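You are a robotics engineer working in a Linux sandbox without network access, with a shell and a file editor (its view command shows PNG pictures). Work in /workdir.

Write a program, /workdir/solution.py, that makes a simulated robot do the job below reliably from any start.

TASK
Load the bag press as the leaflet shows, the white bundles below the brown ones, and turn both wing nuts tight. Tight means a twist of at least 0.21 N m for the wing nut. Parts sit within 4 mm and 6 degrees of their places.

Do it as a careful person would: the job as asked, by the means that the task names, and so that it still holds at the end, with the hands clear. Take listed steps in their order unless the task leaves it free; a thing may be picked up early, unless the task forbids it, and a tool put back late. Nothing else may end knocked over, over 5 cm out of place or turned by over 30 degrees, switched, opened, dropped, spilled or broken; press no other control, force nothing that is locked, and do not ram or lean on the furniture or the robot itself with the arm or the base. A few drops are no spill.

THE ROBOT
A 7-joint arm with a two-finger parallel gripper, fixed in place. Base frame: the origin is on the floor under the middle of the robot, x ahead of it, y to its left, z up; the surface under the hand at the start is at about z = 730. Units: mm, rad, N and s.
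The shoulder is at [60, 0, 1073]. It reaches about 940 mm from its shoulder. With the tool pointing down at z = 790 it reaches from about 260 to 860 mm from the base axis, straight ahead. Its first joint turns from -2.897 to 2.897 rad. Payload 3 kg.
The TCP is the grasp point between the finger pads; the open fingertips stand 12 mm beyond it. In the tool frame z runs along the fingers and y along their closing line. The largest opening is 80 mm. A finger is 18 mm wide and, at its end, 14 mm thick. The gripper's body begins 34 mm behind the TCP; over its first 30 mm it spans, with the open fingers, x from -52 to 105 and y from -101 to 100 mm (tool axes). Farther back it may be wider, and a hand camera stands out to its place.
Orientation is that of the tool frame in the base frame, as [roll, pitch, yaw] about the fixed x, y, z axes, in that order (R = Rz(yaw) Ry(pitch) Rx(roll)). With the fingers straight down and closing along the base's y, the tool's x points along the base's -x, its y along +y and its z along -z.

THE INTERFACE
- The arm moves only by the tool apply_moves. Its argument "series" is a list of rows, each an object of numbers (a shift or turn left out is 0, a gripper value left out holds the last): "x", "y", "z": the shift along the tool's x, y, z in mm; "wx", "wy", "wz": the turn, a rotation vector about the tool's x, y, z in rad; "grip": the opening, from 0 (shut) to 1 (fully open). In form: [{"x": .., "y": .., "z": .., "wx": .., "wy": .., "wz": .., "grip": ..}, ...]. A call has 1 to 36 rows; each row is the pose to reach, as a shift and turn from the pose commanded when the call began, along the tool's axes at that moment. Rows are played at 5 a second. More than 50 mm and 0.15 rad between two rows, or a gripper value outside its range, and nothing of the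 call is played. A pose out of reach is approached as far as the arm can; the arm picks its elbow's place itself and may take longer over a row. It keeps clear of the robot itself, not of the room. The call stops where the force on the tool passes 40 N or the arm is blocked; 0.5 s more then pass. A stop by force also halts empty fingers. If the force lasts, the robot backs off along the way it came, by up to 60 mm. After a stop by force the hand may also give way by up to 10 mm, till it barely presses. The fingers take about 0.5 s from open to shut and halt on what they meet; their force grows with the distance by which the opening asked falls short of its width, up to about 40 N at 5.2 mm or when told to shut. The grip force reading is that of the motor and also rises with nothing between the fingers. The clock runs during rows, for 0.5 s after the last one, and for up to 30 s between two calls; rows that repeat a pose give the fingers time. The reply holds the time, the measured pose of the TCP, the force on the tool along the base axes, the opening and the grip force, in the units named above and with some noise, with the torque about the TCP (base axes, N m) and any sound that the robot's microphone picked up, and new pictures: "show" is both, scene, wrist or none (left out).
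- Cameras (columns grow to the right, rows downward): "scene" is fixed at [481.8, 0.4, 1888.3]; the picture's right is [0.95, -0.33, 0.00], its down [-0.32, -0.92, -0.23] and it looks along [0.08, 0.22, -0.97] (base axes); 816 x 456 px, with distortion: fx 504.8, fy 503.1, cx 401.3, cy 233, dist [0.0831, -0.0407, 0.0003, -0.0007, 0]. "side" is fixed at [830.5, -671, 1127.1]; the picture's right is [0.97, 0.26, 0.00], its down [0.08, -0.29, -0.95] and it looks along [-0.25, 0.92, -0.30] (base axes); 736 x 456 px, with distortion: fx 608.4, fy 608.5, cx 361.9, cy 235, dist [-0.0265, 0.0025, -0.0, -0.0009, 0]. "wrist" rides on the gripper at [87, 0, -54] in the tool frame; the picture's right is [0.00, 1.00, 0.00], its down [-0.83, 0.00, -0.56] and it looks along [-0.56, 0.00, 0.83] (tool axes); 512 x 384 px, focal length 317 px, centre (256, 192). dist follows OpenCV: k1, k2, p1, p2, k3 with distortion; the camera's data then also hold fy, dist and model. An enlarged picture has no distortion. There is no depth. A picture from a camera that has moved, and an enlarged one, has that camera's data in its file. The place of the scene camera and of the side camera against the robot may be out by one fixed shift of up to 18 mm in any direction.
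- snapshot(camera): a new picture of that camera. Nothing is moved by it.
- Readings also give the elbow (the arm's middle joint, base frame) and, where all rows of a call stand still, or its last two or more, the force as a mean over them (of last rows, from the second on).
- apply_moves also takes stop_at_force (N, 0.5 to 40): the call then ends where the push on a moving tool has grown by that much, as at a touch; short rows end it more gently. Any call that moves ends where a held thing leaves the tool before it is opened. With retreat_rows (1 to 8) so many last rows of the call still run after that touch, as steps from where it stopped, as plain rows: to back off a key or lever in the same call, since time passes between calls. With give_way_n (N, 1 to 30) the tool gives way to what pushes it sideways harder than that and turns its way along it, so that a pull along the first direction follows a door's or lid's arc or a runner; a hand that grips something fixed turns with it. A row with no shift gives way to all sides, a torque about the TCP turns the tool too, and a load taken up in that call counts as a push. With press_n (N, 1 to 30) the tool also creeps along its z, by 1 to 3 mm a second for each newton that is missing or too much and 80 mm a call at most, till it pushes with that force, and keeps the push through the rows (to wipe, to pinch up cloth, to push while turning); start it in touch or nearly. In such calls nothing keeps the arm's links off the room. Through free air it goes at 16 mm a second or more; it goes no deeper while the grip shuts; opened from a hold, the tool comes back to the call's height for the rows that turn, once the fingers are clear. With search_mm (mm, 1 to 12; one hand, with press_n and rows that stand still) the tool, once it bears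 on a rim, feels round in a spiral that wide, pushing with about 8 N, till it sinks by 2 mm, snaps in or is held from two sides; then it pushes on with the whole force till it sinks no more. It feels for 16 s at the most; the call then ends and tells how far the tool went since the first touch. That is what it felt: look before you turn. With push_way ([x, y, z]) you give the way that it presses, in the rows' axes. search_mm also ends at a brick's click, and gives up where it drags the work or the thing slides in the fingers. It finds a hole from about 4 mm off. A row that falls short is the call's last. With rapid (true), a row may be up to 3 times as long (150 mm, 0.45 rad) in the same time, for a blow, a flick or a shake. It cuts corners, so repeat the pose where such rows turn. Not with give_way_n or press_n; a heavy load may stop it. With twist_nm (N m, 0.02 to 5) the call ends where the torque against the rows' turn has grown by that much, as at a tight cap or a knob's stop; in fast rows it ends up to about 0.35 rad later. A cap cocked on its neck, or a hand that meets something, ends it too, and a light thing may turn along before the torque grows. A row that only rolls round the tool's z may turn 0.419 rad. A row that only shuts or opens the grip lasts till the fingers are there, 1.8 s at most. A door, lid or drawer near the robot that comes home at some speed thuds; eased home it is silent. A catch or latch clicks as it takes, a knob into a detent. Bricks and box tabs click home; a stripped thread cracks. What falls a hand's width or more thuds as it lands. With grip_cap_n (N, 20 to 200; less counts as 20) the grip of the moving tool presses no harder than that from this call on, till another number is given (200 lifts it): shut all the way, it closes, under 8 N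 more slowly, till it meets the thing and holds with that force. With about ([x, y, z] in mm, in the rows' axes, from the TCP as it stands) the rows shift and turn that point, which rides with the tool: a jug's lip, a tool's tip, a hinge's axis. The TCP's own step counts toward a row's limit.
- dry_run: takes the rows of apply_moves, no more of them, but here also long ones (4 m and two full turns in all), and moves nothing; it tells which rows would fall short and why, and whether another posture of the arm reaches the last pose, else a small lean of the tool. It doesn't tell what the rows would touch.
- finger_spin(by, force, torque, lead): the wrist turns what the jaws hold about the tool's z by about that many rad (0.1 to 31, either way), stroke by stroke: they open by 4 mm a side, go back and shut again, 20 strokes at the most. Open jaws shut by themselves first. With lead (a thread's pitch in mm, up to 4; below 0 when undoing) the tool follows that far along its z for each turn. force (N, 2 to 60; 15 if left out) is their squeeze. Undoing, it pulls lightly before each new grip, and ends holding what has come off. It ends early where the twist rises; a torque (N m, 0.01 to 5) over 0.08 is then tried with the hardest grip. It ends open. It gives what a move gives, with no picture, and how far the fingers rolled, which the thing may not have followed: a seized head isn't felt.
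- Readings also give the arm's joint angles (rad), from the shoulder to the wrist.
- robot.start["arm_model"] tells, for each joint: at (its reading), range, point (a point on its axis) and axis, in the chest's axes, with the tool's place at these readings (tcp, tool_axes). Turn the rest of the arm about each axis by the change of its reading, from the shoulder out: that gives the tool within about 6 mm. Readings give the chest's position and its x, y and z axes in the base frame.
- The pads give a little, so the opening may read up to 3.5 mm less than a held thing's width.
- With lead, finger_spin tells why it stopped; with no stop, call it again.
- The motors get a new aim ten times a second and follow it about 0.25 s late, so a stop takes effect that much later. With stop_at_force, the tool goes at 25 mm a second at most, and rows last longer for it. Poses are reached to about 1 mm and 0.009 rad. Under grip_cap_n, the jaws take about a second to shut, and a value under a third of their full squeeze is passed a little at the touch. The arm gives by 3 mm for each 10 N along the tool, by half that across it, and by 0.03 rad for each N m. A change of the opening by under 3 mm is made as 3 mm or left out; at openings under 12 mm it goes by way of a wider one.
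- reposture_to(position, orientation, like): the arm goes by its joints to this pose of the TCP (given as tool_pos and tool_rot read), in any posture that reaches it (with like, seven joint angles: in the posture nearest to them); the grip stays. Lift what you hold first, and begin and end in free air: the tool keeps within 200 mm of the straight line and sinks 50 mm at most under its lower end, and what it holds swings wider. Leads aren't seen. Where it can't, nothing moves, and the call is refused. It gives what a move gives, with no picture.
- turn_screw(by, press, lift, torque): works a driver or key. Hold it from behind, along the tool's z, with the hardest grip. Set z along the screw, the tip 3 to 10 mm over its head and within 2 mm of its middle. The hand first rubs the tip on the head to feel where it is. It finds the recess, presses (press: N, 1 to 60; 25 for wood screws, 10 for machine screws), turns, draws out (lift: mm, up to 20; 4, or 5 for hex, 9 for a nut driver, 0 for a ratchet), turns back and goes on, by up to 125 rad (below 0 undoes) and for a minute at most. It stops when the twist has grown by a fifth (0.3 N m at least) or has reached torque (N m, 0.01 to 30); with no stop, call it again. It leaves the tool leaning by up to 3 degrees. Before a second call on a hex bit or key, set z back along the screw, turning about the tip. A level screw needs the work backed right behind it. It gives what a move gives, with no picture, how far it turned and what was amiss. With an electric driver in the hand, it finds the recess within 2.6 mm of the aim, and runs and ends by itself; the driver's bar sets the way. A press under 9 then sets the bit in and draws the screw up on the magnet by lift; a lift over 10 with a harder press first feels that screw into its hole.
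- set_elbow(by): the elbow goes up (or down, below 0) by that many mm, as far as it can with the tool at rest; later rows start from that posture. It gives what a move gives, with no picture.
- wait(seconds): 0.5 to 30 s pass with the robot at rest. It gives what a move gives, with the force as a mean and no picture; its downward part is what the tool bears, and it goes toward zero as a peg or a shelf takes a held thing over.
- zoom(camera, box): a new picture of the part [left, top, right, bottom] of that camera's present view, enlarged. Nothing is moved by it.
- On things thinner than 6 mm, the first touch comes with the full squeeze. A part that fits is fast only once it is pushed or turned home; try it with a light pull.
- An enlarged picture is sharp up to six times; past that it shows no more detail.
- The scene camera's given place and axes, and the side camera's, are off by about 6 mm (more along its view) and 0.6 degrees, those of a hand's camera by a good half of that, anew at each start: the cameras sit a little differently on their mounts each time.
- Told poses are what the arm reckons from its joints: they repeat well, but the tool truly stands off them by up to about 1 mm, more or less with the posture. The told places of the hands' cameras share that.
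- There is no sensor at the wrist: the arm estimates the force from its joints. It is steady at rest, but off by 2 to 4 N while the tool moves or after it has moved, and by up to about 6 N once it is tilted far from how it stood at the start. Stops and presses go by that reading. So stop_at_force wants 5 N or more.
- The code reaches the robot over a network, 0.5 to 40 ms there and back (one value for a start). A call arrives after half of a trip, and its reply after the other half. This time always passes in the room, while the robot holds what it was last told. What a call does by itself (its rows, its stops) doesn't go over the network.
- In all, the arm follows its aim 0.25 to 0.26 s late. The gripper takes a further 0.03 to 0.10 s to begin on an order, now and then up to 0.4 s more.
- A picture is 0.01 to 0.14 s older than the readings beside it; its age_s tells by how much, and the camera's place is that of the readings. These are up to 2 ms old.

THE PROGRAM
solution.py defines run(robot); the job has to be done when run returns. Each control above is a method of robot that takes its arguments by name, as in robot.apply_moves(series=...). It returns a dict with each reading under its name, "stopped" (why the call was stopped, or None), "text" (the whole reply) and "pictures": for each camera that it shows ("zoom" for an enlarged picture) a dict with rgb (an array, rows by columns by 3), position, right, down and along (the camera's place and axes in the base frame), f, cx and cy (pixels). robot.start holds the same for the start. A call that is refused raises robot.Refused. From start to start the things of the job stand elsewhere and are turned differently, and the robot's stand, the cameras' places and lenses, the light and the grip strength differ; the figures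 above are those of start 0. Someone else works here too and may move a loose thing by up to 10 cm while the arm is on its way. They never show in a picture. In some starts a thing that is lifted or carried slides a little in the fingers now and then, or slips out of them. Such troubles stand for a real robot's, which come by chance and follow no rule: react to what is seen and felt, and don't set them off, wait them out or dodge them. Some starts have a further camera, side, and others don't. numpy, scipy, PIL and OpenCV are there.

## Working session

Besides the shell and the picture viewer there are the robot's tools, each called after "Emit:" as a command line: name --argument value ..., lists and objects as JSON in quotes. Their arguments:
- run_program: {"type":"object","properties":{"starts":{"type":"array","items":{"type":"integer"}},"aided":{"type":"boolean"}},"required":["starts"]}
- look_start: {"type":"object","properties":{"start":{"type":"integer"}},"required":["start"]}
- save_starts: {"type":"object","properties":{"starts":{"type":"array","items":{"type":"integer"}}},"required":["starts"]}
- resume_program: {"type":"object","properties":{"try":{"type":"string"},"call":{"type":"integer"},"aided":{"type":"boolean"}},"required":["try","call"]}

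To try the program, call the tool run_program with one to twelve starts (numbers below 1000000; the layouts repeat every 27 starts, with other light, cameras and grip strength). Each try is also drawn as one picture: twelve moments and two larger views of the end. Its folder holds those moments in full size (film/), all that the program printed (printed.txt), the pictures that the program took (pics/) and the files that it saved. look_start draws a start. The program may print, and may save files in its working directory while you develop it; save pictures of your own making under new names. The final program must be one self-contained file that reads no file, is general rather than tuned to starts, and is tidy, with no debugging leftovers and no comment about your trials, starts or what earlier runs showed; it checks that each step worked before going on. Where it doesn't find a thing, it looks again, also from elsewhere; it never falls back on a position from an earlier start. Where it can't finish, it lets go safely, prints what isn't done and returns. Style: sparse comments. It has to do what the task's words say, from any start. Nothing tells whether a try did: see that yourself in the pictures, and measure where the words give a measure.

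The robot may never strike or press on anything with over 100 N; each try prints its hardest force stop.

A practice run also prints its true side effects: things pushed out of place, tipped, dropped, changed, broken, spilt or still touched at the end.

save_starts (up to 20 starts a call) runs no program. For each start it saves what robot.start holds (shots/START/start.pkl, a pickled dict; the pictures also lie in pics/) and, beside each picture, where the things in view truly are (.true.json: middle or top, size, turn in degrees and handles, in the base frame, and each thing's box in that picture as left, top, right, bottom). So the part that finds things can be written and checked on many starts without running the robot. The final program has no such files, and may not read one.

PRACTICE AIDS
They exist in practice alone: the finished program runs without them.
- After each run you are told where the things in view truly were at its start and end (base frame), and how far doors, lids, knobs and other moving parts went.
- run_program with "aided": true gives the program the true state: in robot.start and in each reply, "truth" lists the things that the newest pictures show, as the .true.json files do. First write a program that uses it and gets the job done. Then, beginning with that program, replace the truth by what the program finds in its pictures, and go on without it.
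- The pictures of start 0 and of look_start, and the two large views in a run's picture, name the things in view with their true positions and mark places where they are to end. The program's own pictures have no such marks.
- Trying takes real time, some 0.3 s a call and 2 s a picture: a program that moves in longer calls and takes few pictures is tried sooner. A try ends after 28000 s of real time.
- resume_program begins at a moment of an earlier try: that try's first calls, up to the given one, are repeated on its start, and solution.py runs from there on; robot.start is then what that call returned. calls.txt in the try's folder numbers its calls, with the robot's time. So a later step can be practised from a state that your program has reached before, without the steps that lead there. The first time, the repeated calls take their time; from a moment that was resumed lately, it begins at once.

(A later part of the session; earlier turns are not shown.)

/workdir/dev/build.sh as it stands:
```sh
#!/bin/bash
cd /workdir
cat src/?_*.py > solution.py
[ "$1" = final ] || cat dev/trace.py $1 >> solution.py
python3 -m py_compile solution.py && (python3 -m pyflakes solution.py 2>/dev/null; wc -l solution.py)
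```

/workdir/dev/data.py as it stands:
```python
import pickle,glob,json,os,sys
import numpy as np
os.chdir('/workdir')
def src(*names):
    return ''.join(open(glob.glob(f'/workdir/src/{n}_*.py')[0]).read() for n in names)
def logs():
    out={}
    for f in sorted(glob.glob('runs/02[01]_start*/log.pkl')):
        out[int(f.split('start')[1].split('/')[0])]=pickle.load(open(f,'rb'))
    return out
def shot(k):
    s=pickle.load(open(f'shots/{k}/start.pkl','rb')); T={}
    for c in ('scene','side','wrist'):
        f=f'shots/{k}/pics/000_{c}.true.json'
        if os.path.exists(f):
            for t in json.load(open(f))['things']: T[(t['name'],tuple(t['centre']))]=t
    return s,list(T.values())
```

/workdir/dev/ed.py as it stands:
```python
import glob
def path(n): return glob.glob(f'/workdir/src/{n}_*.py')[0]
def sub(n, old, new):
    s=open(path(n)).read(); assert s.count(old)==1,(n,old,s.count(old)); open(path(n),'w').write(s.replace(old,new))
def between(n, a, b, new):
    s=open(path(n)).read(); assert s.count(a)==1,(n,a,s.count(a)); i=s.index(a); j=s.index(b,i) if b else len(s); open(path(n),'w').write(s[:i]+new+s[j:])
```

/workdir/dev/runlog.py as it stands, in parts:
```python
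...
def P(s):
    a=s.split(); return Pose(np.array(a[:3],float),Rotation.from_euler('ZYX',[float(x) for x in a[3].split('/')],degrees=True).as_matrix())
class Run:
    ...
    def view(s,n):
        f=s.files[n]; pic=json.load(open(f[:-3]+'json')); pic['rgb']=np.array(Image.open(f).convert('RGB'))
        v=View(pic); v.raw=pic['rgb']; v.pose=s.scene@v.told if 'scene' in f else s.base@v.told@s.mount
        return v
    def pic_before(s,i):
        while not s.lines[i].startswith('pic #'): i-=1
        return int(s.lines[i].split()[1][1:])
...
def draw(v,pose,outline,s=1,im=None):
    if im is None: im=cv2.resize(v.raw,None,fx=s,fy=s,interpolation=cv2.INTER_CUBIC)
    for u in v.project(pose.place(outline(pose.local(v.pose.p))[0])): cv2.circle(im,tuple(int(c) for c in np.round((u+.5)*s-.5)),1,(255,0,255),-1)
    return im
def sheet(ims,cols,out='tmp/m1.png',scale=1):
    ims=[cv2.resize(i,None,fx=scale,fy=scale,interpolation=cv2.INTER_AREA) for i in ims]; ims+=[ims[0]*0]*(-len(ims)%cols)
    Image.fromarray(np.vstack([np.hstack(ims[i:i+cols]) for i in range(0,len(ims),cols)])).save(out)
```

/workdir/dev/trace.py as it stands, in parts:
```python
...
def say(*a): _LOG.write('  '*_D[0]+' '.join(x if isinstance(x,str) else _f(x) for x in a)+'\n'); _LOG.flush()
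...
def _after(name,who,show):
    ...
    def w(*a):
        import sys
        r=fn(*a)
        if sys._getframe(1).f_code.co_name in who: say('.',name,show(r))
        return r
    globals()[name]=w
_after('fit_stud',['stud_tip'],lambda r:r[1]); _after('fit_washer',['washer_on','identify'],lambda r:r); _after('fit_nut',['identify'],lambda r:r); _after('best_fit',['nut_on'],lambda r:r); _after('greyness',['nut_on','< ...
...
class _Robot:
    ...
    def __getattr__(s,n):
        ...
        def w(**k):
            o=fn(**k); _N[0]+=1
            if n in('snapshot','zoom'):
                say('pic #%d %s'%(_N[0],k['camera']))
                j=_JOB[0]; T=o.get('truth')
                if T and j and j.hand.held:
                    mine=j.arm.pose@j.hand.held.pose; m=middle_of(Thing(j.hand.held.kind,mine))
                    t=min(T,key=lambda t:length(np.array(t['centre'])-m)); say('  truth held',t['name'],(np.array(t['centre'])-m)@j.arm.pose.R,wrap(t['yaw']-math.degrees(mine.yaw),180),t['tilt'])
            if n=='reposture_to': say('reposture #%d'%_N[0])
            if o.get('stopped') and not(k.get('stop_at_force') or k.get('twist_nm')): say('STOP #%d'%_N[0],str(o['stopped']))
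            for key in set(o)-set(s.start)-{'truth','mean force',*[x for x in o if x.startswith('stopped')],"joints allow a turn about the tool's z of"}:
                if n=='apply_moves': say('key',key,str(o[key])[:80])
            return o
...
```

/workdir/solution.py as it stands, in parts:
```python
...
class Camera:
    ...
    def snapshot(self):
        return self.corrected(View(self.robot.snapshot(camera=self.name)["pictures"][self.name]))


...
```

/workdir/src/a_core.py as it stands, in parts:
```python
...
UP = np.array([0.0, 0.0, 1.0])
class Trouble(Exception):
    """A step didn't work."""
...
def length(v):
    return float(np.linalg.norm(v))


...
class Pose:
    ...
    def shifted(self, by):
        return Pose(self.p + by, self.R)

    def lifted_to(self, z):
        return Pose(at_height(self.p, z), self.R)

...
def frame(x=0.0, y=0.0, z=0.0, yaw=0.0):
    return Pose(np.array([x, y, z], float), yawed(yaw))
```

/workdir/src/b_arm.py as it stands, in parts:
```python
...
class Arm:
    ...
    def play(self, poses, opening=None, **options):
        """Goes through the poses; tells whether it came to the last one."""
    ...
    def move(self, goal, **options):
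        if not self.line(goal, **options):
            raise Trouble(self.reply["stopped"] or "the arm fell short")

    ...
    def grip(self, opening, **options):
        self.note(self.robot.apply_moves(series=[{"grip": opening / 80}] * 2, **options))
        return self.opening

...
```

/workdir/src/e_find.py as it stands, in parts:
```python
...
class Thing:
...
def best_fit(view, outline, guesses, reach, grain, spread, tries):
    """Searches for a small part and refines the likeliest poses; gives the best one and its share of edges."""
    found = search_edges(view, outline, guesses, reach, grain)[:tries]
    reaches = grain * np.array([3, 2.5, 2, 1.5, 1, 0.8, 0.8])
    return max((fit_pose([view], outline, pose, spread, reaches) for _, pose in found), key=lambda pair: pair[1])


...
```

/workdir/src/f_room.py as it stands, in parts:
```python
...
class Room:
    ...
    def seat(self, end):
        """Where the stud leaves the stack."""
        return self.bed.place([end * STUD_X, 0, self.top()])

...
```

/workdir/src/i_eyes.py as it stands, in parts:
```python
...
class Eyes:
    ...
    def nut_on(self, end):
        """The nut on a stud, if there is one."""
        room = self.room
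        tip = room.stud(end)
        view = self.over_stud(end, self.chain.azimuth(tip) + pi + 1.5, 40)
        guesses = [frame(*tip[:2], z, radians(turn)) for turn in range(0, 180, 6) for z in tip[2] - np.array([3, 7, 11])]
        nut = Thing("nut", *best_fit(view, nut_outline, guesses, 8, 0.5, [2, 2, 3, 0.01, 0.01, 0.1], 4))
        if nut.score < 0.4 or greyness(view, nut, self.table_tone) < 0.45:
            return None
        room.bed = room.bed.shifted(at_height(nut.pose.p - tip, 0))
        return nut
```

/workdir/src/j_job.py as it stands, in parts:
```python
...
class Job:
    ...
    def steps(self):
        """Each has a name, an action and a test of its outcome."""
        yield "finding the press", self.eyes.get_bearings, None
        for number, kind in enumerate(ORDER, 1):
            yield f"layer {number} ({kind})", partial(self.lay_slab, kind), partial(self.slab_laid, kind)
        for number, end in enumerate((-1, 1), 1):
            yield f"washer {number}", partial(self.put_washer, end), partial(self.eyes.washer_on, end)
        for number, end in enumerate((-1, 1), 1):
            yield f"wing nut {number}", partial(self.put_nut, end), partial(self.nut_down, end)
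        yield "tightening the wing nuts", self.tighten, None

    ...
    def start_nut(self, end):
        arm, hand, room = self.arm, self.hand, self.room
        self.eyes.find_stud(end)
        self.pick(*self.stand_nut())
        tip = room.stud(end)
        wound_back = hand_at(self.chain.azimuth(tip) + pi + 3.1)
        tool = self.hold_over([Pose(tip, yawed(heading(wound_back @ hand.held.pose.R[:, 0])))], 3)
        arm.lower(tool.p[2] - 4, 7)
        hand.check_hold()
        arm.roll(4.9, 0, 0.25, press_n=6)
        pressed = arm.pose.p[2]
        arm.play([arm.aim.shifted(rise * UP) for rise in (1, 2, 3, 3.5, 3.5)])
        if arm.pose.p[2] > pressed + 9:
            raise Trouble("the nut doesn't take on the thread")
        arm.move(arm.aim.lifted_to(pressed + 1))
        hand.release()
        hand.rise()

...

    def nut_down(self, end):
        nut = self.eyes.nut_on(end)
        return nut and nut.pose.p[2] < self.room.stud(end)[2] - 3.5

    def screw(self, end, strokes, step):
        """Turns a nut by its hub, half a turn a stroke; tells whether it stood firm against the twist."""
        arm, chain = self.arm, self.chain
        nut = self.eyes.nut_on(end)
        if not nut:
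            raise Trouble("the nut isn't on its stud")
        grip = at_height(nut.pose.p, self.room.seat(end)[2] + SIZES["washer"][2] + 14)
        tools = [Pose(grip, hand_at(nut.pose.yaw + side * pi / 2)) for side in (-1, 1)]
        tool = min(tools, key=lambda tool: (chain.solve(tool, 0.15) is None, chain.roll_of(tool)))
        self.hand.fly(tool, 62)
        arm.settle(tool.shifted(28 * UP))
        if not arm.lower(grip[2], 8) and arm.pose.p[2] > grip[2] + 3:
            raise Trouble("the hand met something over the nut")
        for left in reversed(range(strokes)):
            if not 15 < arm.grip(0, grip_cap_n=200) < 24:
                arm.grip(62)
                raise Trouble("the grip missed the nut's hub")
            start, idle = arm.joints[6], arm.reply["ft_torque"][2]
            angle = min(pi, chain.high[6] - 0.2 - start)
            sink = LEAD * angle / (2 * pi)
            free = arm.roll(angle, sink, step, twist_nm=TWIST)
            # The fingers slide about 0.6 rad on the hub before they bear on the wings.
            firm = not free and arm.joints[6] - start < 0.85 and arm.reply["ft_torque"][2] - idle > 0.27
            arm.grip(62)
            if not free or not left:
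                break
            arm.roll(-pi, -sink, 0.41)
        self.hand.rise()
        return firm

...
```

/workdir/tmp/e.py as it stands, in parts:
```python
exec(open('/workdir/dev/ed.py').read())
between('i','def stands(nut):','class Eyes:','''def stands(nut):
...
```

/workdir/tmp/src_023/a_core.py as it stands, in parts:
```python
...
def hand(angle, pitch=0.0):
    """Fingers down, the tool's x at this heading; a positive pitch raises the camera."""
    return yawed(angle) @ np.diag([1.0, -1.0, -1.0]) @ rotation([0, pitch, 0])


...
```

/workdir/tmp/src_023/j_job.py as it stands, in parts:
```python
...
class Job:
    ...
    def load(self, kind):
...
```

```bash
cd /workdir; ls runs/024_start5/pics | tail -6; cat > dev/t_nz.py <<'E'
exec(open('/workdir/dev/runlog.py').read())
ims=[]
for name in('024_start5','024_start8'):
    r=Run(name); n=0
    for i,l in enumerate(r.lines):
        if l.startswith('= nut_on') and '->' in l and 'None' not in l:
            c=r.pic_before(i); f=r.files[c][:-3]+'true.json'; t=''
            if os.path.exists(f): t=[(x['name'],x['centre'],x['yaw']) for x in json.load(open(f))['things'] if x['name'] in('wing nut','washer')]
            n+=1
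            if n<9: print(l[:70],t)
            if n in(1,2,3,8): ims.append(draw(r.view(c),P(re.findall(r'<([^<>]*)>',l)[0]),nut_outline))
        if l.startswith('= identify') and '889.8' in l: odd=draw(r.view(r.pic_before(i)),P(re.findall(r'<([^<>]*)>',l)[1]),nut_outline)
ims[3]=odd
sheet([cv2.resize(i,(512,384)) for i in ims],4,scale=.85)
E
python3 dev/t_nz.py
```

```text
725_zoom.json
725_zoom.png
739_zoom.json
739_zoom.png
754_scene.json
754_scene.png
= nut_on -1 -> nut<534.3 259.5 870.9 102.9/0.1/-0.0>0.53 
= nut_on -1 -> nut<534.9 258.1 868.7 101.7/-0.1/0.0>0.59 
= nut_on -1 -> nut<534.9 258.1 868.9 101.6/-0.1/-0.0>0.57 
= nut_on -1 -> nut<534.9 258.1 868.8 101.6/-0.1/-0.0>0.59 
= nut_on -1 -> nut<535.0 256.9 864.4 102.3/0.0/-0.0>0.58 
= nut_on 1 -> nut<448.9 455.5 871.0 125.2/0.0/0.0>0.57 
= nut_on 1 -> nut<450.3 455.0 868.9 125.2/-0.1/0.0>0.60 
= nut_on 1 -> nut<450.3 455.3 868.9 125.3/-0.1/0.0>0.61 
= nut_on -1 -> nut<468.7 257.3 871.3 109.9/0.0/-0.0>0.56 
= nut_on -1 -> nut<469.2 255.8 868.6 108.5/-0.1/0.0>0.59 
= nut_on -1 -> nut<469.2 255.7 868.7 108.5/-0.1/-0.0>0.59 
= nut_on -1 -> nut<469.2 255.6 868.8 108.5/-0.1/0.0>0.60 
= nut_on -1 -> nut<469.6 254.3 864.5 108.4/-0.1/0.0>0.60 
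= nut_on 1 -> nut<343.2 429.5 871.2 133.9/-0.0/0.0>0.57 
= nut_on 1 -> nut<343.6 429.8 871.3 135.8/0.1/-0.0>0.50 
= nut_on 1 -> nut<343.6 429.6 871.7 134.9/-0.0/-0.0>0.58 
```

View /workdir/tmp/m1.png

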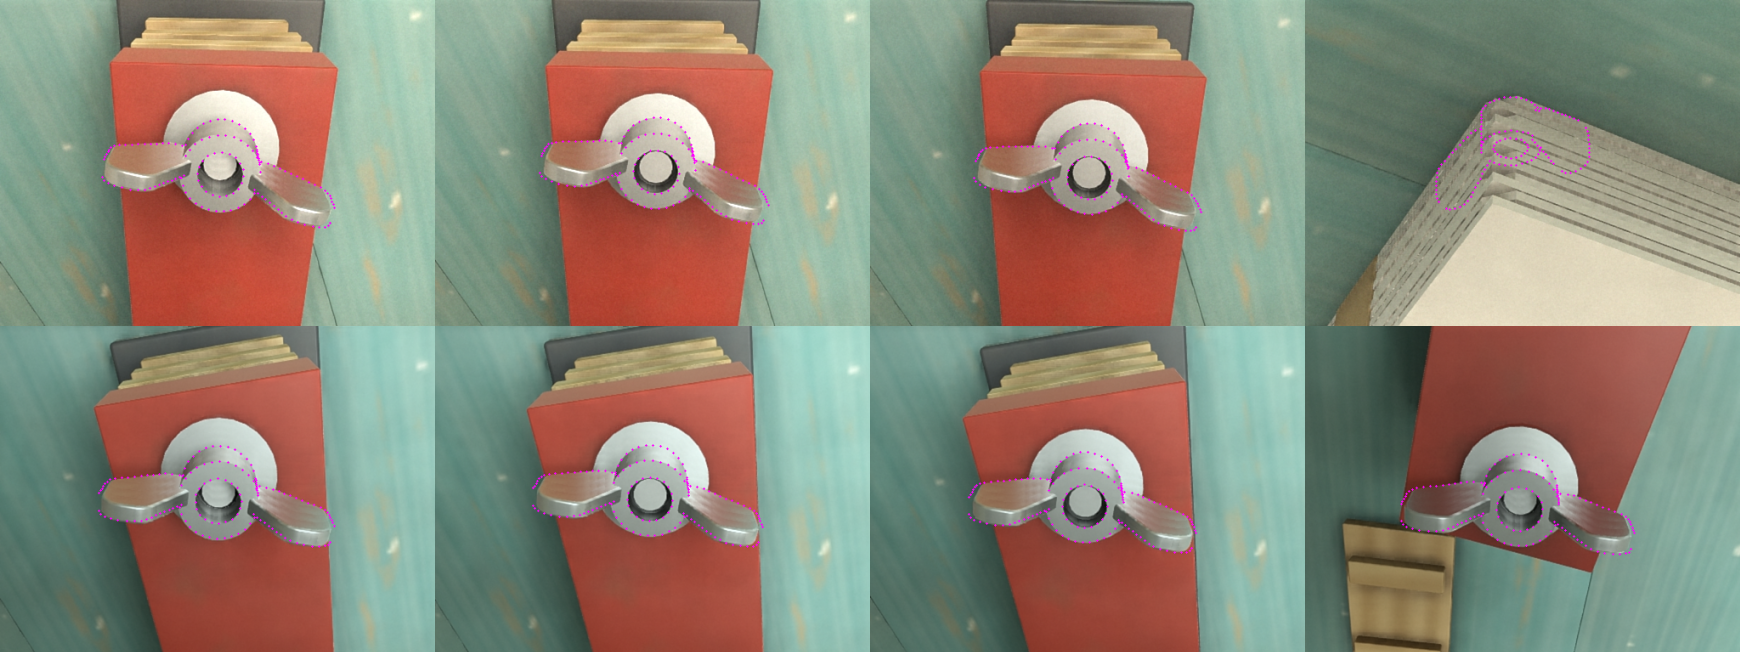

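```bash
cd /workdir; python3 - <<'E'
exec(open('/workdir/dev/ed.py').read())
sub('j','''        pressed = arm.pose.p[2]
        arm.play([arm.aim.shifted(rise * UP) for rise in (1, 2, 3, 3.5, 3.5)])
        if arm.pose.p[2] > pressed + 9:
            raise Trouble("the nut doesn't take on the thread")
        arm.move(arm.aim.lifted_to(pressed + 1))
''','''        threaded = arm.pose
        arm.play([threaded.shifted(pull * UP) for pull in (1, 2, 3, 4, 4)])
        if arm.pose.p[2] > threaded.p[2] + 1.4:
            raise Trouble("the nut doesn't take on the thread")
        arm.move(threaded.shifted(UP))
''')
between('j','    def nut_down(self','    def screw(','')
sub('j','partial(self.nut_down, end)','partial(self.eyes.nut_on, end)')
sub('j','''            if not 15 < arm.grip(0, grip_cap_n=200) < 24:
                arm.grip(62)
                raise Trouble("the grip missed the nut's hub")
''','''            self.grip_hub()
''')
sub('j','''    def screw(self''','''    def grip_hub(self):
        """Tries a little higher where the fingertips close on the washer."""
        arm = self.arm
        for _ in range(3):
            if 15 < arm.grip(0, grip_cap_n=200) < 24:
                return
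            arm.grip(62)
            arm.move(arm.aim.shifted(2 * UP))
        raise Trouble("the grip missed the nut's hub")

    def screw(self''')
sub('j','SIZES["washer"][2] + 14)','SIZES["washer"][2] + 14.5)')
sub('i','''        guesses = [frame(*tip[:2], z, radians(turn)) for turn in range(0, 180, 6) for z in tip[2] - np.array([3, 7, 11])]
        nut = Thing("nut", *best_fit(view, nut_outline, guesses, 8, 0.5, [2, 2, 3, 0.01, 0.01, 0.1], 4))
''','''        guesses = [frame(*tip[:2], room.seat(end)[2] + 3, radians(turn)) for turn in range(0, 180, 6)]
        nut = Thing("nut", *best_fit(view, nut_outline, guesses, 8, 0.5, [2, 2, 0, 0, 0, 0.1], 3))
''')
s=open('dev/trace.py').read()
s=s.replace("""                if T and j and j.hand.held:""","""                import sys
                if T and sys._getframe(3).f_code.co_name=='nut_on':
                    m=j.arm.pose.p
                    say('  truth stud',*[np.array(min((t for t in T if t['name']==x),key=lambda t:length(np.array(t['centre'])-m),default={'centre':[0]})['centre']) for x in('wing nut','washer')])
                if T and j and j.hand.held:""")
open('dev/trace.py','w').write(s)
E
dev/build.sh
```

```text
1918 solution.py
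```

Emit:
run_program --starts '[12,1,3,6]' --aided true

```text
start 12: the program ran to its end; ended at 911 s after 641 calls; force stops 0; side effects: none; picture: runs/025_start12/film.png
truly, at the start (base frame, mm): press bed middle [535.0, 412.0, 801.0], turned -44.0 degrees; white bag bundle middle [550.0, 701.0, 738.0], turned -9.0 degrees; press board middle [637.0, 233.0, 735.0], turned 43.0 degrees; white bag bundle middle [400.0, 345.0, 738.0], turned 122.0 degrees; press board middle [704.0, 170.0, 735.0], turned 42.0 degrees; brown bag bundle middle [339.0, 483.0, 738.0], turned 42.0 degrees; press board middle [822.0, 30.0, 735.0], turned 5.0 degrees; brown bag bundle middle [171.0, 641.0, 738.0], turned 43.0 degrees; press beam middle [652.0, 478.0, 741.0], turned -43.0 degrees; washer middle [429.0, 639.0, 748.0], turned -45.0 degrees; washer middle [467.0, 600.0, 748.0], turned -45.0 degrees; wing nut middle [309.0, 606.0, 739.0], turned 85.0 degrees; wing nut middle [227.0, 496.0, 739.0], turned 143.0 degrees
truly, at the end (base frame, mm): press bed middle [535.0, 412.0, 801.0], turned -44.0 degrees; white bag bundle middle [534.0, 413.0, 778.0], turned -44.0 degrees; press board middle [534.0, 412.0, 765.0], turned -44.0 degrees; white bag bundle middle [536.0, 411.0, 752.0], turned 136.0 degrees; press board middle [534.0, 413.0, 791.0], turned 136.0 degrees; brown bag bundle middle [535.0, 413.0, 804.0], turned -44.0 degrees; press board middle [535.0, 413.0, 817.0], turned -44.0 degrees; brown bag bundle middle [536.0, 412.0, 830.0], turned -44.0 degrees; press beam middle [534.0, 413.0, 849.0], turned -44.0 degrees; washer middle [457.0, 487.0, 862.0], turned -61.0 degrees; washer middle [613.0, 338.0, 862.0], turned -60.0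 degrees; wing nut middle [457.0, 487.0, 881.0], turned 124.0 degrees; wing nut middle [613.0, 337.0, 881.0], turned 108.0 degrees
Stopped at wing nut 2: the stud isn't to be seen. Not done: wing nut 2, tightening the wing nuts.
calls 640 troubles: drag the hand met something over the white bundle | screw the nut isn't on its stud | screw the nut isn't on its stud | start_nut the stud isn't to be seen | start_nut the stud isn't to be seen | start_nut the stud isn't to be seen | start_nut the stud isn't to be seen | start_nut the stud isn't to be seen | start_nut the stud isn't to be seen | start_nut the stud isn't to be seen

start 1: the program ran to its end; ended at 615 s after 383 calls; force stops 0; side effects: none; picture: runs/025_start1/film.png
truly, at the start (base frame, mm): press bed middle [725.0, -12.0, 801.0], turned -90.0 degrees; white bag bundle middle [663.0, 278.0, 738.0], turned -3.0 degrees; press board middle [682.0, -206.0, 735.0], turned -4.0 degrees; white bag bundle middle [562.0, -59.0, 738.0], turned -77.0 degrees; press board middle [733.0, -314.0, 735.0], turned 2.0 degrees; brown bag bundle middle [657.0, 188.0, 738.0], turned 2.0 degrees; press board middle [670.0, -470.0, 735.0], turned -19.0 degrees; brown bag bundle middle [624.0, 374.0, 738.0], turned 9.0 degrees; press beam middle [888.0, -7.0, 741.0], turned -64.0 degrees; washer middle [820.0, 255.0, 748.0], turned -81.0 degrees; washer middle [829.0, 201.0, 748.0], turned -81.0 degrees; wing nut middle [576.0, 505.0, 739.0], turned -51.0 degrees; wing nut middle [670.0, 507.0, 739.0], turned -16.0 degrees
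truly, at the end (base frame, mm): press bed middle [725.0, -12.0, 801.0], turned -90.0 degrees; white bag bundle middle [726.0, -11.0, 778.0], turned -90.0 degrees; press board middle [725.0, -13.0, 765.0], turned -90.0 degrees; white bag bundle middle [726.0, -14.0, 752.0], turned -90.0 degrees; press board middle [725.0, -12.0, 817.0], turned 90.0 degrees; brown bag bundle middle [726.0, -12.0, 804.0], turned -90.0 degrees; press board middle [726.0, -13.0, 791.0], turned -90.0 degrees; brown bag bundle middle [725.0, -11.0, 830.0], turned -90.0 degrees; press beam middle [877.0, -160.0, 741.0], turned -65.0 degrees; washer middle [820.0, 255.0, 748.0], turned -81.0 degrees; washer middle [829.0, 201.0, 748.0], turned -81.0 degrees; wing nut middle [576.0, 505.0, 739.0], turned -51.0 degrees; wing nut middle [670.0, 507.0, 739.0], turned -16.0 degrees
Stopped at layer 8 (beam): there is no room to get at the beam. Not done: layer 8 (beam), washer 1, washer 2, wing nut 1, wing nut 2, tightening the wing nuts.
calls 382 troubles: check the white bundle isn't where it was | pick there is no room to get at the beam | pick there is no room to get at the beam | pick there is no room to get at the beam | pick there is no room to get at the beam | pick there is no room to get at the beam | pick there is no room to get at the beam | pick there is no room to get at the beam | pick there is no room to get at the beam

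start 3: the program ran to its end; ended at 937 s after 701 calls; force stops 0; side effects: none; picture: runs/025_start3/film.png
truly, at the start (base frame, mm): press bed middle [405.0, 423.0, 801.0], turned -41.0 degrees; white bag bundle middle [168.0, 577.0, 738.0], turned 48.0 degrees; press board middle [632.0, 364.0, 735.0], turned 46.0 degrees; white bag bundle middle [289.0, 379.0, 738.0], turned 131.0 degrees; press board middle [637.0, 245.0, 735.0], turned 50.0 degrees; brown bag bundle middle [252.0, 550.0, 738.0], turned 45.0 degrees; press board middle [747.0, 60.0, 735.0], turned -7.0 degrees; brown bag bundle middle [76.0, 757.0, 738.0], turned 119.0 degrees; press beam middle [531.0, 551.0, 741.0], turned 148.0 degrees; washer middle [320.0, 686.0, 748.0], turned -48.0 degrees; washer middle [356.0, 645.0, 748.0], turned -48.0 degrees; wing nut middle [455.0, 769.0, 739.0], turned 169.0 degrees; wing nut middle [383.0, 800.0, 739.0], turned -84.0 degrees
truly, at the end (base frame, mm): press bed middle [405.0, 422.0, 801.0], turned -42.0 degrees; white bag bundle middle [406.0, 423.0, 778.0], turned -41.0 degrees; press board middle [405.0, 423.0, 791.0], turned 138.0 degrees; white bag bundle middle [407.0, 423.0, 752.0], turned 138.0 degrees; press board middle [406.0, 423.0, 765.0], turned 138.0 degrees; brown bag bundle middle [406.0, 422.0, 830.0], turned -41.0 degrees; press board middle [405.0, 423.0, 817.0], turned -42.0 degrees; brown bag bundle middle [405.0, 423.0, 804.0], turned 138.0 degrees; press beam middle [405.0, 423.0, 849.0], turned 139.0 degrees; washer middle [324.0, 493.0, 862.0], turned -64.0 degrees; washer middle [485.0, 351.0, 862.0], turned -78.0 degrees; wing nut middle [324.0, 494.0, 880.0], turned 138.0 degrees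; wing nut middle [486.0, 351.0, 881.0], turned -64.0 degrees
Stopped at wing nut 2: the stud isn't to be seen. Not done: wing nut 2, tightening the wing nuts.
calls 700 troubles: take row 6: the held thing left the tool | hold_over row 4: the held thing left the tool | screw the nut isn't on its stud | screw the nut isn't on its stud | start_nut the stud isn't to be seen | start_nut the stud isn't to be seen | start_nut the stud isn't to be seen | start_nut the stud isn't to be seen | start_nut the stud isn't to be seen | start_nut the stud isn't to be seen | start_nut the stud isn't to be seen

start 6: the program ran to its end; ended at 938 s after 669 calls; force stops 3, the hardest at 40 N; side effects: none; picture: runs/025_start6/film.png
truly, at the start (base frame, mm): press bed middle [511.0, 425.0, 801.0], turned -40.0 degrees; white bag bundle middle [246.0, 573.0, 738.0], turned 47.0 degrees; press board middle [627.0, 262.0, 735.0], turned 47.0 degrees; white bag bundle middle [411.0, 340.0, 738.0], turned -60.0 degrees; press board middle [711.0, 230.0, 735.0], turned 45.0 degrees; brown bag bundle middle [308.0, 505.0, 738.0], turned 47.0 degrees; press board middle [846.0, 136.0, 735.0], turned -97.0 degrees; brown bag bundle middle [127.0, 650.0, 738.0], turned -16.0 degrees; press beam middle [454.0, 750.0, 741.0], turned -42.0 degrees; washer middle [358.0, 716.0, 748.0], turned -36.0 degrees; washer middle [402.0, 683.0, 748.0], turned -36.0 degrees; wing nut middle [186.0, 727.0, 739.0], turned -139.0 degrees; wing nut middle [416.0, 597.0, 739.0], turned -32.0 degrees
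truly, at the end (base frame, mm): press bed middle [511.0, 425.0, 801.0], turned -40.0 degrees; white bag bundle middle [511.0, 425.0, 778.0], turned -40.0 degrees; press board middle [511.0, 425.0, 765.0], turned -40.0 degrees; white bag bundle middle [513.0, 425.0, 752.0], turned -39.0 degrees; press board middle [511.0, 425.0, 791.0], turned 140.0 degrees; brown bag bundle middle [510.0, 425.0, 804.0], turned -40.0 degrees; press board middle [511.0, 424.0, 817.0], turned -40.0 degrees; brown bag bundle middle [511.0, 425.0, 830.0], turned -39.0 degrees; press beam middle [512.0, 426.0, 849.0], turned -40.0 degrees; washer middle [429.0, 494.0, 862.0], turned -51.0 degrees; washer middle [595.0, 356.0, 862.0], turned -66.0 degrees; wing nut middle [213.0, 524.0, 741.0], turned 158.0 degrees; wing nut middle [197.0, 529.0, 743.0], turned -74.0 degrees
Stopped at wing nut 1: the hand met something over the nut. Not done: wing nut 1, wing nut 2, tightening the wing nuts.
calls 668 troubles: drag row 1: the force on the tool passed its limit at 40 N ( | hold_over row 3: the held thing left the tool | take the hand met something over the nut | take the hand met something over the nut | take the grip missed the nut | take the hand met something over the nut | take the hand met something over the nut | take the hand met something over the nut | take the hand met something over the nut
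```

```bash
cd /workdir; dev/lg 025_start1 . 200 | awk '/> lay_slab beam/{p=1} p' | grep -vE 'slabs_in|stud_tip|fit_stud' | head -24; echo; dev/lg 025_start6 . 200 | grep -B8 -A12 '!! drag' | grep -vE 'slabs_in|stud_tip|fit_stud'; echo;  dev/lg 025_start12 . 200 | grep -E -B3 -A3 '> drag' | grep -vE 'slabs_in|stud_tip|fit_stud|^> measure'
```

```text
> lay_slab beam #261
> measure_slab beam<889.0 -6.9 730.0 115.9>0.74 #261
< measure_slab beam<888.7 -7.0 730.0 115.7>0.84
= drag beam<888.7 -7.0 730.0 115.7>0.84 -> [<894.0 -8.8 765.9 h-19.3/15.0> [[0, -12, 0] [0, -24, 0] [0, -36, 0] [0, -48, 0] +9]]
> drag beam<888.7 -7.0 730.0 115.7>0.84 <894.0 -8.8 765.9 h-19.3/15.0> [[0, -12, 0] [0, -24, 0] [0, -36, 0] [0, -48, 0] +9] #265
= lower 762.92 6 -> False <893.4 -8.8 766.8 h-19.4/15.1> F [-0.9, -0.6, 1.4] T 0.13 op 0.00 2: the force on the tool chang
> measure_slab beam<877.7 -161.0 730.0 115.7>0.84 #275
< measure_slab beam<877.3 -160.2 730.0 115.3>0.85
= drag beam<877.3 -160.2 730.0 115.3>0.85
> pick beam<877.3 -160.2 730.0 115.3>0.85 None #281
!! pick there is no room to get at the beam
> recover #281
= grip 80 -> 79.70 <843.9 -91.1 925.4 h115.8/0.1> F [0.0, -0.5, -0.1] T -0.01 op 79.70 
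> slab_laid beam #282
= find_studs <725.5 -12.1 730.1 89.8>
= top_slab beam
< slab_laid False
> lay_slab beam #289
= look_around [844.0, -91.0, 730.0] metal<574.0 504.7 730.0 0.0>0.53 metal<666.0 502.7 730.0 0.0>0.53 metal<818.0 254.7 730.0 0.0>0.22 metal<682.0 530.7 730.0 0.0>0.18 metal<604.0 516.7 730.0 0.0>0.17
> measure_slab beam<877.9 -159.8 730.0 115.2>0.81 #292
< measure_slab beam<877.2 -159.9 730.0 115.3>0.83
= drag beam<877.2 -159.9 730.0 115.3>0.83
> pick beam<877.2 -159.9 730.0 115.3>0.83 None #295
!! pick there is no room to get at the beam

key stops so far 2, the hardest at 40 N
key stops so far 2, the hardest at 40 N
key stops so far 2, the hardest at 40 N
= lower 762.92 6 -> False <531.7 680.2 766.4 h33.8/14.9> F [0.2, -0.1, 0.7] T -0.15 op 0.00 2: the force on the tool chang
STOP #286 stopped in row 2: the force on the tool passed its limit at 40 N (the readings are from after the stop); the commanded pose is now the measured one
key stops so far 3, the hardest at 40 N
STOP #287 stopped in row 1: the force on the tool passed its limit at 40 N (the readings are from after the stop); the commanded pose is now the measured one
key stops so far 4, the hardest at 40 N
!! drag stopped in row 1: the force on the tool passed its limit at 40 N (the readings are from after the stop); the commanded pose is now the measured one
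> recover #287
key stops so far 4, the hardest at 40 N
key stops so far 4, the hardest at 40 N
= grip 80 -> 79.60 <532.2 681.5 925.6 h33.8/14.9> F [0.1, -0.3, 0.4] T -0.12 op 79.60 
> slab_laid beam #289
key stops so far 4, the hardest at 40 N
key stops so far 4, the hardest at 40 N
= find_studs <511.6 424.7 730.0 140.2>

< measure_slab white bundle<549.3 700.8 730.0 171.5>0.75
= drag white bundle<549.3 700.8 730.0 171.5>0.75 -> [<549.6 701.2 761.0 h51.5/35.0> [[-12, 0, 0] [-24, 12, 0] [-36, 24, 0] [-48, 36, 0] +5]]
> drag white bundle<549.3 700.8 730.0 171.5>0.75 <549.6 701.2 761.0 h51.5/35.0> [[-12, 0, 0] [-24, 12, 0] [-36, 24, 0] [-48, 36, 0] +5] #94
key stops so far 1
key the wrist leant on something, up to 29 N 
= lower 757.99 6 -> False <549.7 704.1 771.1 h51.6/35.7> F [1.0, -0.9, -0.8] T 0.01 op 0.00 1: the arm was blocked; the co
--
< measure_slab white bundle<549.1 700.8 730.0 171.1>0.73
= drag white bundle<549.1 700.8 730.0 171.1>0.73 -> [<549.4 701.2 761.0 h51.1/35.0> [[-12, 0, 0] [-24, 12, 0] [-36, 24, 0] [-48, 36, 0] +5]]
> drag white bundle<549.1 700.8 730.0 171.1>0.73 <549.4 701.2 761.0 h51.1/35.0> [[-12, 0, 0] [-24, 12, 0] [-36, 24, 0] [-48, 36, 0] +5] #114
key stops so far 1
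key stops so far 1
key stops so far 1
--
< measure_slab white bundle<448.1 782.2 730.0 171.0>0.69
= drag white bundle<448.1 782.2 730.0 171.0>0.69 -> [<448.3 782.7 761.0 h66.0/35.0> [[-12, 12, 0] [-24, 12, 0] [-36, 12, 0] [-48, 12, 0] +9]]
> drag white bundle<448.1 782.2 730.0 171.0>0.69 <448.3 782.7 761.0 h66.0/35.0> [[-12, 12, 0] [-24, 12, 0] [-36, 12, 0] [-48, 12, 0] +9] #126
key stops so far 1
key stops so far 1
key stops so far 1
--
< measure_slab white bundle<292.9 805.8 730.0 171.1>0.65
= drag white bundle<292.9 805.8 730.0 171.1>0.65 -> [<295.4 807.6 760.7 h36.1/25.0> [[-12, 0, 0] [-24, -12, 0] [-36, -24, 0] [-48, -36, 0] +1]]
> drag white bundle<292.9 805.8 730.0 171.1>0.65 <295.4 807.6 760.7 h36.1/25.0> [[-12, 0, 0] [-24, -12, 0] [-36, -24, 0] [-48, -36, 0] +1] #140
key stops so far 1
key stops so far 1
key stops so far 1
--
< measure_slab beam<652.4 478.4 730.0 137.2>0.92
= drag beam<652.4 478.4 730.0 137.2>0.92 -> [<652.4 478.4 764.0 h17.2/0.0> [[-12, 12, 0] [-12, 24, 0] [-12, 36, 0]]]
> drag beam<652.4 478.4 730.0 137.2>0.92 <652.4 478.4 764.0 h17.2/0.0> [[-12, 12, 0] [-12, 24, 0] [-12, 36, 0]] #292
key stops so far 1
key stops so far 1
key stops so far 1
```

```bash
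cd /workdir; dev/lg 025_start6 . 170 | awk '/> put_nut/{p=1} p' | grep -vE 'slabs_in|stud_tip|fit_stud|settle|= grip [1-9]|> pick|> check|^\. |nut_on|^> measure|stand_nut|start_nut|put_nut|recover' | head -64
```

```text
key stops so far 4, the hardest at 40 N
key stops so far 4, the hardest at 40 N
truth stud [416.0, 597.0, 739.0] [595.0, 356.0, 862.0]
key stops so far 4, the hardest at 40 N
key stops so far 4, the hardest at 40 N
key stops so far 4, the hardest at 40 N
= identify . metal<191.1 730.2 730.0 0.0>0.47 -> nut<196.8 736.1 739.6 -57.3/87.2/84.0>0.75
key stops so far 4, the hardest at 40 N
< measure_metal nut<196.3 736.6 739.0 -49.0/86.6/90.9>0.82
> raise_nut nut<196.3 736.6 739.0 -49.0/86.6/90.9>0.82 G<181.7 724.4 746.6 h40.0/35.0>62 #403
key stops so far 4, the hardest at 40 N
key stops so far 4, the hardest at 40 N
key stops so far 4, the hardest at 40 N
key stops so far 4, the hardest at 40 N
key stops so far 4, the hardest at 40 N
key stops so far 4, the hardest at 40 N
fit <-0.8 0.3 -0.6 -1.4/0.2/-0.6> 0.84
> take nut<196.3 736.6 739.0 -49.0/86.6/90.9>0.82 G<181.7 724.4 746.6 h40.0/35.0>62 #411
key stops so far 4, the hardest at 40 N
= lower 746.59 8 -> True <180.9 724.3 746.9 h40.5/35.0> F [0.0, 0.9, 1.3] T -0.09 op 61.60 
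key stops so far 4, the hardest at 40 N
= grip 0 -> 48.80 <180.8 724.3 746.9 h40.0/35.0> F [0.5, 0.9, 0.5] T -0.18 op 48.80 
key stops so far 4, the hardest at 40 N
> set_down <190.7 534.3 755.3 h-15.0/-28.0> #414
key stops so far 4, the hardest at 40 N
key stops so far 4, the hardest at 40 N
key stops so far 4, the hardest at 40 N
= lower 755.29 7 -> True <190.1 535.0 755.3 h-14.9/-28.1> F [1.1, -1.6, 0.4] T -0.08 op 48.80 
key stops so far 4, the hardest at 40 N
key stops so far 4, the hardest at 40 N
< set_down nut<192.0 534.6 734.1 168.5/27.0/1.2>1.00
< raise_nut nut<192.0 534.6 734.1 168.5/27.0/1.2>1.00
key stops so far 4, the hardest at 40 N
= identify . nut<192.0 534.6 734.1 168.5/27.0/1.2>1.00 -> nut<192.6 534.0 732.3 165.4/-1.8/-1.2>0.69
key stops so far 4, the hardest at 40 N
< measure_metal nut<193.1 535.2 730.0 164.9>0.64
key stops so far 4, the hardest at 40 N
key stops so far 4, the hardest at 40 N
key stops so far 4, the hardest at 40 N
fit <-1.8 0.7 0.7 -0.1/0.2/-0.1> 0.68
> take nut<193.1 535.2 730.0 164.9>0.64 G<193.1 535.2 749.0 h-15.1/0.0>62 #430
key stops so far 4, the hardest at 40 N
= lower 749.00 8 -> True <193.3 535.6 748.8 h-15.1/-0.1> F [-0.2, 0.5, 0.5] T -0.02 op 62.00 
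key stops so far 4, the hardest at 40 N
= grip 0 -> 49.00 <193.3 535.5 748.7 h-15.1/-0.1> F [-0.2, 0.4, 0.5] T -0.02 op 49.00 
key stops so far 4, the hardest at 40 N
> hold_over [<594.4 355.6 872.0 -148.7>] 3 #433
STOP #434 stopped in row 3: the held thing left the tool; the commanded pose is now the measured one
key stops so far 4, the hardest at 40 N
key heard thud
!! hold_over stopped in row 3: the held thing left the tool; the commanded pose is now the measured one
key stops so far 4, the hardest at 40 N
key stops so far 4, the hardest at 40 N
truth stud [416.0, 597.0, 739.0] [595.0, 356.0, 862.0]
key stops so far 4, the hardest at 40 N
truth stud [416.0, 597.0, 739.0] [595.0, 356.0, 862.0]
key stops so far 4, the hardest at 40 N
key stops so far 4, the hardest at 40 N
= look_around [293.2, 523.8, 730.0] metal<1004.6 -35.0 730.0 0.0>0.43 metal<567.6 737.4 730.0 0.0>0.20 metal<63.6 935.2 730.0 0.0>0.29 metal<524.8 781.4 730.0 0.0>0.20 me
key stops so far 4, the hardest at 40 N
= identify . metal<413.2 597.5 730.0 0.0>0.48 -> nut<405.1 604.5 738.9 -146.3/89.0/-114.9>0.89
key stops so far 4, the hardest at 40 N
< measure_metal nut<405.0 604.4 739.0 -134.6/88.3/-103.0>0.85
key stops so far 4, the hardest at 40 N
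```

```bash
cd /workdir; sed -i "s/-e 'key mean'/-e 'key mean' -e 'key stops so'/" dev/lg; sed -i "s/{'truth','mean force',/{'truth','mean force','stops so far',/" dev/trace.py; dev/lg 025_start6 . 200 | awk '/> lay_slab beam/{p=1} p' | grep -vE 'slabs_in|stud_tip|fit_stud|^> measure' | head -42; grep -n 'leant' runs/02[345]*/log.txt; sed -n '92,104p' runs/025_start12/calls.txt | cut -c1-150
```

```text
> lay_slab beam #238
< measure_slab beam<455.2 749.9 730.0 138.0>0.92
= drag beam<455.2 749.9 730.0 138.0>0.92 -> [<457.8 751.6 766.7 h33.0/25.0> [[12, -12, 0] [24, -24, 0] [36, -36, 0] [48, -48, 0] +9]]
> drag beam<455.2 749.9 730.0 138.0>0.92 <457.8 751.6 766.7 h33.0/25.0> [[12, -12, 0] [24, -24, 0] [36, -36, 0] [48, -48, 0] +9] #240
= lower 763.68 6 -> False <458.6 750.7 766.7 h33.0/25.1> F [0.0, 1.7, 1.7] T -0.12 op 0.00 2: the force on the tool chang
STOP #247 stopped in row 7: the arm was blocked (forearm on something outside); the commanded pose is now the measured one
key the forearm leant on something, up to 24 N 
key the forearm leant on something, up to 13 N 
= read_scene . leaflet<638.6 677.0 730.0 -46.0>0.99 beam<528.1 677.7 730.0 138.3>0.74 rest<342.7 729.6 730.0 144.0>0.73 metal<188.6 731.0 730.0 0.0>0.44 metal<1004.6 -35.0 730.0 0.0>0.43 metal<414.6 5
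< measure_slab beam<528.1 676.8 730.0 138.4>0.93
= drag beam<528.1 676.8 730.0 138.4>0.93 -> [<532.8 679.9 765.9 h33.4/15.0> [[12, 0, 0] [24, -12, 0] [36, -24, 0] [48, -36, 0] +3]]
> drag beam<528.1 676.8 730.0 138.4>0.93 <532.8 679.9 765.9 h33.4/15.0> [[12, 0, 0] [24, -12, 0] [36, -24, 0] [48, -36, 0] +3] #269
= lower 762.92 6 -> False <534.0 680.4 765.9 h33.5/15.1> F [-0.8, 0.6, 1.2] T -0.04 op 0.00 2: the force on the tool chang
STOP #275 stopped in row 3: the force on the tool passed its limit at 40 N (the readings are from after the stop); the commanded pose is now the measured one
< measure_slab beam<527.6 677.0 730.0 138.5>0.93
= drag beam<527.6 677.0 730.0 138.5>0.93 -> [<532.3 680.1 765.9 h33.5/15.0> [[12, 0, 0] [24, -12, 0] [36, -24, 0] [48, -36, 0] +4]]
> drag beam<527.6 677.0 730.0 138.5>0.93 <532.3 680.1 765.9 h33.5/15.0> [[12, 0, 0] [24, -12, 0] [36, -24, 0] [48, -36, 0] +4] #280
= lower 762.92 6 -> False <531.7 680.2 766.4 h33.8/14.9> F [0.2, -0.1, 0.7] T -0.15 op 0.00 2: the force on the tool chang
STOP #286 stopped in row 2: the force on the tool passed its limit at 40 N (the readings are from after the stop); the commanded pose is now the measured one
STOP #287 stopped in row 1: the force on the tool passed its limit at 40 N (the readings are from after the stop); the commanded pose is now the measured one
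!! drag stopped in row 1: the force on the tool passed its limit at 40 N (the readings are from after the stop); the commanded pose is now the measured one
> recover #287
= grip 80 -> 79.60 <532.2 681.5 925.6 h33.8/14.9> F [0.1, -0.3, 0.4] T -0.12 op 79.60 
> slab_laid beam #289
= find_studs <511.6 424.7 730.0 140.2>
= top_slab beam
< slab_laid False
> lay_slab beam #297
= look_around [531.9, 681.3, 730.0] metal<188.6 731.0 730.0 0.0>0.44 metal<1004.6 -35.0 730.0 0.0>0.43 metal<414.4 600.0 730.0 0.0>0.48 metal<403.1 687.5 730.0 0.0>0.42 metal<358.1 720.0 730.0 0.0>0.4
< measure_slab beam<527.5 677.3 730.0 138.5>0.93
= drag beam<527.5 677.3 730.0 138.5>0.93 -> [<532.2 680.4 765.9 h33.5/15.0> [[12, 0, 0] [24, -12, 0] [36, -24, 0] [48, -36, 0] +4]]
> drag beam<527.5 677.3 730.0 138.5>0.93 <532.2 680.4 765.9 h33.5/15.0> [[12, 0, 0] [24, -12, 0] [36, -24, 0] [48, -36, 0] +4] #302
= lower 762.92 6 -> False <532.5 681.1 766.0 h33.5/15.0> F [-0.6, -0.1, 1.7] T -0.06 op 0.00 2: the force on the tool chang
< measure_slab beam<549.5 606.9 730.0 141.0>0.92
> pick beam<549.5 606.9 730.0 141.0>0.92 G<533.9 619.5 743.5 h-39.0/0.0>68 #311
= settle <533.9 619.5 785.5 h-39.0/0.0> <534.4 619.5 785.6 h-39.0/-0.1>
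> check beam<549.5 606.9 730.0 141.0>0.92 #314
fit <0.1 0.1 -0.2 -0.0> 0.99
> take beam<549.5 606.9 730.0 141.0>0.92 G<533.9 619.5 743.5 h-39.0/0.0>68 #315
= lower 743.50 8 -> True <534.0 618.7 743.6 h-39.0/-0.1> F [0.5, 0.3, -0.4] T -0.03 op 68.00 
= grip 0 -> 56.00 <533.9 618.7 743.7 h-39.0/0.0> F [-0.3, -0.5, 0.3] T -0.05 op 56.00 
> hold_over [<511.6 424.7 838.0 140.2> <511.6 424.7 838.0 -39.8>] 4 #318
runs/025_start12/log.txt:104:    key the wrist leant on something, up to 29 N 
runs/025_start12/log.txt:109:  key the wrist leant on something, up to 6 N 
runs/025_start12/log.txt:145:    key the wrist leant on something, up to 12 N 
runs/025_start12/log.txt:148:    key the wrist leant on something, up to 16 N 
runs/025_start6/log.txt:270:    key the forearm leant on something, up to 24 N 
runs/025_start6/log.txt:272:    key the forearm leant on something, up to 13 N 
92 151.3 s apply_moves
93 152.4 s reposture_to
94 152.4 s snapshot
95 159.7 s apply_moves
96 160.7 s reposture_to
97 163.6 s apply_moves
98 164.8 s reposture_to
99 166.3 s apply_moves
100 167.5 s apply_moves
101 169.0 s apply_moves
102 170.3 s apply_moves
103 172.4 s apply_moves
104 174.3 s apply_moves
```

```bash
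cd /workdir; dev/lg 025_start6 . 170 | awk '/!! hold_over/{p=1} p' | grep -vE 'slabs_in|stud_tip|fit_stud|settle|= grip [1-9]|> pick|> check|^\. |nut_on|^> measure|stand_nut|start_nut|put_nut|recover|truth st' | head -34; grep look_around runs/025_start6/log.txt | head -1 | cut -c1-700; python3 - <<'E'
import pickle,numpy as np
s=pickle.load(open('/workdir/shots/12/start.pkl','rb')); print(np.round(s['arm_model']['point']),np.round(s['arm_model']['tcp']))
E
```

```text
!! hold_over stopped in row 3: the held thing left the tool; the commanded pose is now the measured one
= look_around [293.2, 523.8, 730.0] metal<1004.6 -35.0 730.0 0.0>0.43 metal<567.6 737.4 730.0 0.0>0.20 metal<63.6 935.2 730.0 0.0>0.29 metal<524.8 781.4 730.0 0.0>0.20 me
= identify . metal<413.2 597.5 730.0 0.0>0.48 -> nut<405.1 604.5 738.9 -146.3/89.0/-114.9>0.89
< measure_metal nut<405.0 604.4 739.0 -134.6/88.3/-103.0>0.85
fit <0.2 -0.9 0.3 0.7/0.4/0.0> 0.67
> take nut<405.0 604.4 739.0 -134.6/88.3/-103.0>0.85 G<414.3 598.6 745.5 h58.4/-15.0>46 #459
= lower 745.52 8 -> True <413.8 598.4 745.8 h58.6/-15.0> F [2.2, -0.3, -0.9] T 0.10 op 46.00 
= grip 0 -> 14.20 <413.8 598.8 746.4 h58.1/-14.9> F [2.2, 0.7, 0.7] T 0.08 op 14.20 
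> set_down <218.7 526.7 745.5 h75.0/-15.0> #462
= lower 745.52 7 -> False <218.1 526.9 766.7 h75.0/-14.9> F [1.5, 0.1, 0.2] T 0.05 op 14.00 2: the force on the tool chang
< set_down nut<205.6 530.3 759.5 -123.0/88.2/-108.2>1.00
= identify . nut<205.6 530.3 759.5 -123.0/88.2/-108.2>1.00 -> nut<216.5 525.3 738.1 50.5/68.1/80.1>0.81
< measure_metal nut<216.5 524.7 740.0 48.8/66.6/78.6>0.81
fit <0.4 -0.4 -0.0 -1.5/0.7/-0.5> 0.70
> take nut<216.5 524.7 740.0 48.8/66.6/78.6>0.81 G<232.8 515.0 743.6 h151.2/0.0>62 #482
= lower 743.60 8 -> False <233.7 515.8 767.9 h151.2/0.0> F [1.6, 0.7, 2.8] T -0.13 op 62.00 2: the force on the tool chang
!! take the hand met something over the nut
= look_around [233.7, 515.8, 730.0] metal<1004.6 -35.0 730.0 0.0>0.43 metal<567.6 737.4 730.0 0.0>0.20 metal<63.6 935.2 730.0 0.0>0.29 metal<524.8 781.4 730.0 0.0>0.20 me
= identify . nut<216.5 524.7 740.0 48.8/66.6/78.6>0.81 -> nut<217.8 525.7 738.0 45.6/68.6/73.8>0.85
< measure_metal nut<217.7 525.1 738.9 44.8/69.8/72.3>0.80
fit <0.1 -0.2 0.9 2.0/0.1/0.6> 0.69
> take nut<217.7 525.1 738.9 44.8/69.8/72.3>0.80 G<234.3 516.1 743.6 h153.6/0.0>62 #505
= lower 743.60 8 -> False <234.9 517.5 766.2 h153.7/0.2> F [0.9, -0.2, 1.3] T -0.01 op 62.00 2: the force on the tool chang
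!! take the hand met something over the nut
= look_around [234.9, 517.5, 730.0] metal<1004.6 -35.0 730.0 0.0>0.43 metal<567.6 737.4 730.0 0.0>0.20 metal<63.6 935.2 730.0 0.0>0.29 metal<524.8 781.4 730.0 0.0>0.20 me
= identify . nut<217.7 525.1 738.9 44.8/69.8/72.3>0.80 -> nut<218.2 524.4 737.4 36.2/62.3/65.5>0.71
< measure_metal nut<218.4 523.6 738.7 29.9/62.3/59.1>0.76
fit <0.0 -0.3 0.7 1.9/-0.3/1.0> 0.78
> take nut<218.4 523.6 738.7 29.9/62.3/59.1>0.76 G<234.0 513.8 743.6 h154.0/0.0>62 #533
= lower 743.60 8 -> True <232.9 513.9 743.6 h154.0/0.0> F [1.7, 0.6, 1.1] T 0.08 op 62.00 
= grip 0 -> 0.00 <232.9 513.9 743.7 h154.0/0.0> F [0.9, 0.9, 1.0] T 0.05 op 0.00 
!! take the grip missed the nut
= look_around [232.9, 513.9, 730.0] metal<1004.6 -35.0 730.0 0.0>0.43 metal<567.6 737.4 730.0 0.0>0.20 metal<63.6 935.2 730.0 0.0>0.29 metal<524.8 781.4 730.0 0.0>0.20 me
= identify . nut<218.4 523.6 738.7 29.9/62.3/59.1>0.76
  = look_around [531.9, 681.3, 730.0] -> None metal<188.6 731.0 730.0 0.0/0.0/0.0>0.44 metal<1004.6 -35.0 730.0 0.0/0.0/0.0>0.43 metal<414.4 600.0 730.0 0.0/0.0/0.0>0.48 metal<403.1 687.5 730.0 0.0/0.0/0.0>0.42 metal<358.1 720.0 730.0 0.0/0.0/0.0>0.41
[[ 60.   0.   0.]
 [ 60.   0.   0.]
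 [ 20. -75. 304.]
 [ 18.   6. 324.]
 [ 41. 355. 146.]
 [ 41. 355. 146.]
 [ 51. 442.  39.]] [ 51. 442. -61.]
```

```bash
cd /workdir; sed -n '268,290p' runs/025_start6/calls.txt | tr '\n' ';'; cat src/a_core.py > solution.py; cat >> solution.py <<'E'
def tool_pose(reading):
    return Pose(np.array(reading["tool_pos"], float), Rotation.from_euler("xyz", reading["tool_rot"]).as_matrix())
def run(robot):
    r=robot.start; print(r['text'][:600]); aim=tool_pose(r); p0=aim.p.copy(); p0[2]=763.4
    for sh in [(0,0),(6,0),(12,0),(18,-6),(24,-12),(30,-18)]:
        goal=p0+[*sh,0]; d=(goal-aim.p)@aim.R
        r=robot.apply_moves(series=[dict(x=d[0],y=d[1],z=d[2])],show='both' if sh[0] in(12,) else 'none')
        aim=tool_pose(r) if r['stopped'] else Pose(goal,aim.R)
        print(sh,r['tool_pos'],r['force'],r['ft_torque'],r['joint angles'],r['stopped'])
        if r['stopped']: robot.snapshot(camera='scene'); robot.snapshot(camera='wrist'); break
E
```

```text
268 408.1 s reposture_to;269 408.1 s snapshot;270 413.5 s apply_moves;271 416.2 s apply_moves;272 417.5 s reposture_to;273 419.0 s apply_moves;274 420.7 s apply_moves;275 421.7 s apply_moves;276 423.2 s apply_moves;277 426.0 s apply_moves;278 428.7 s apply_moves;279 429.9 s reposture_to;280 430.0 s snapshot;281 435.5 s apply_moves;282 438.3 s apply_moves;283 439.5 s reposture_to;284 441.2 s apply_moves;285 442.8 s apply_moves;286 443.6 s apply_moves;287 444.2 s apply_moves;288 445.7 s apply_moves;289 447.0 s apply_moves;290 449.8 s apply_moves;
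```

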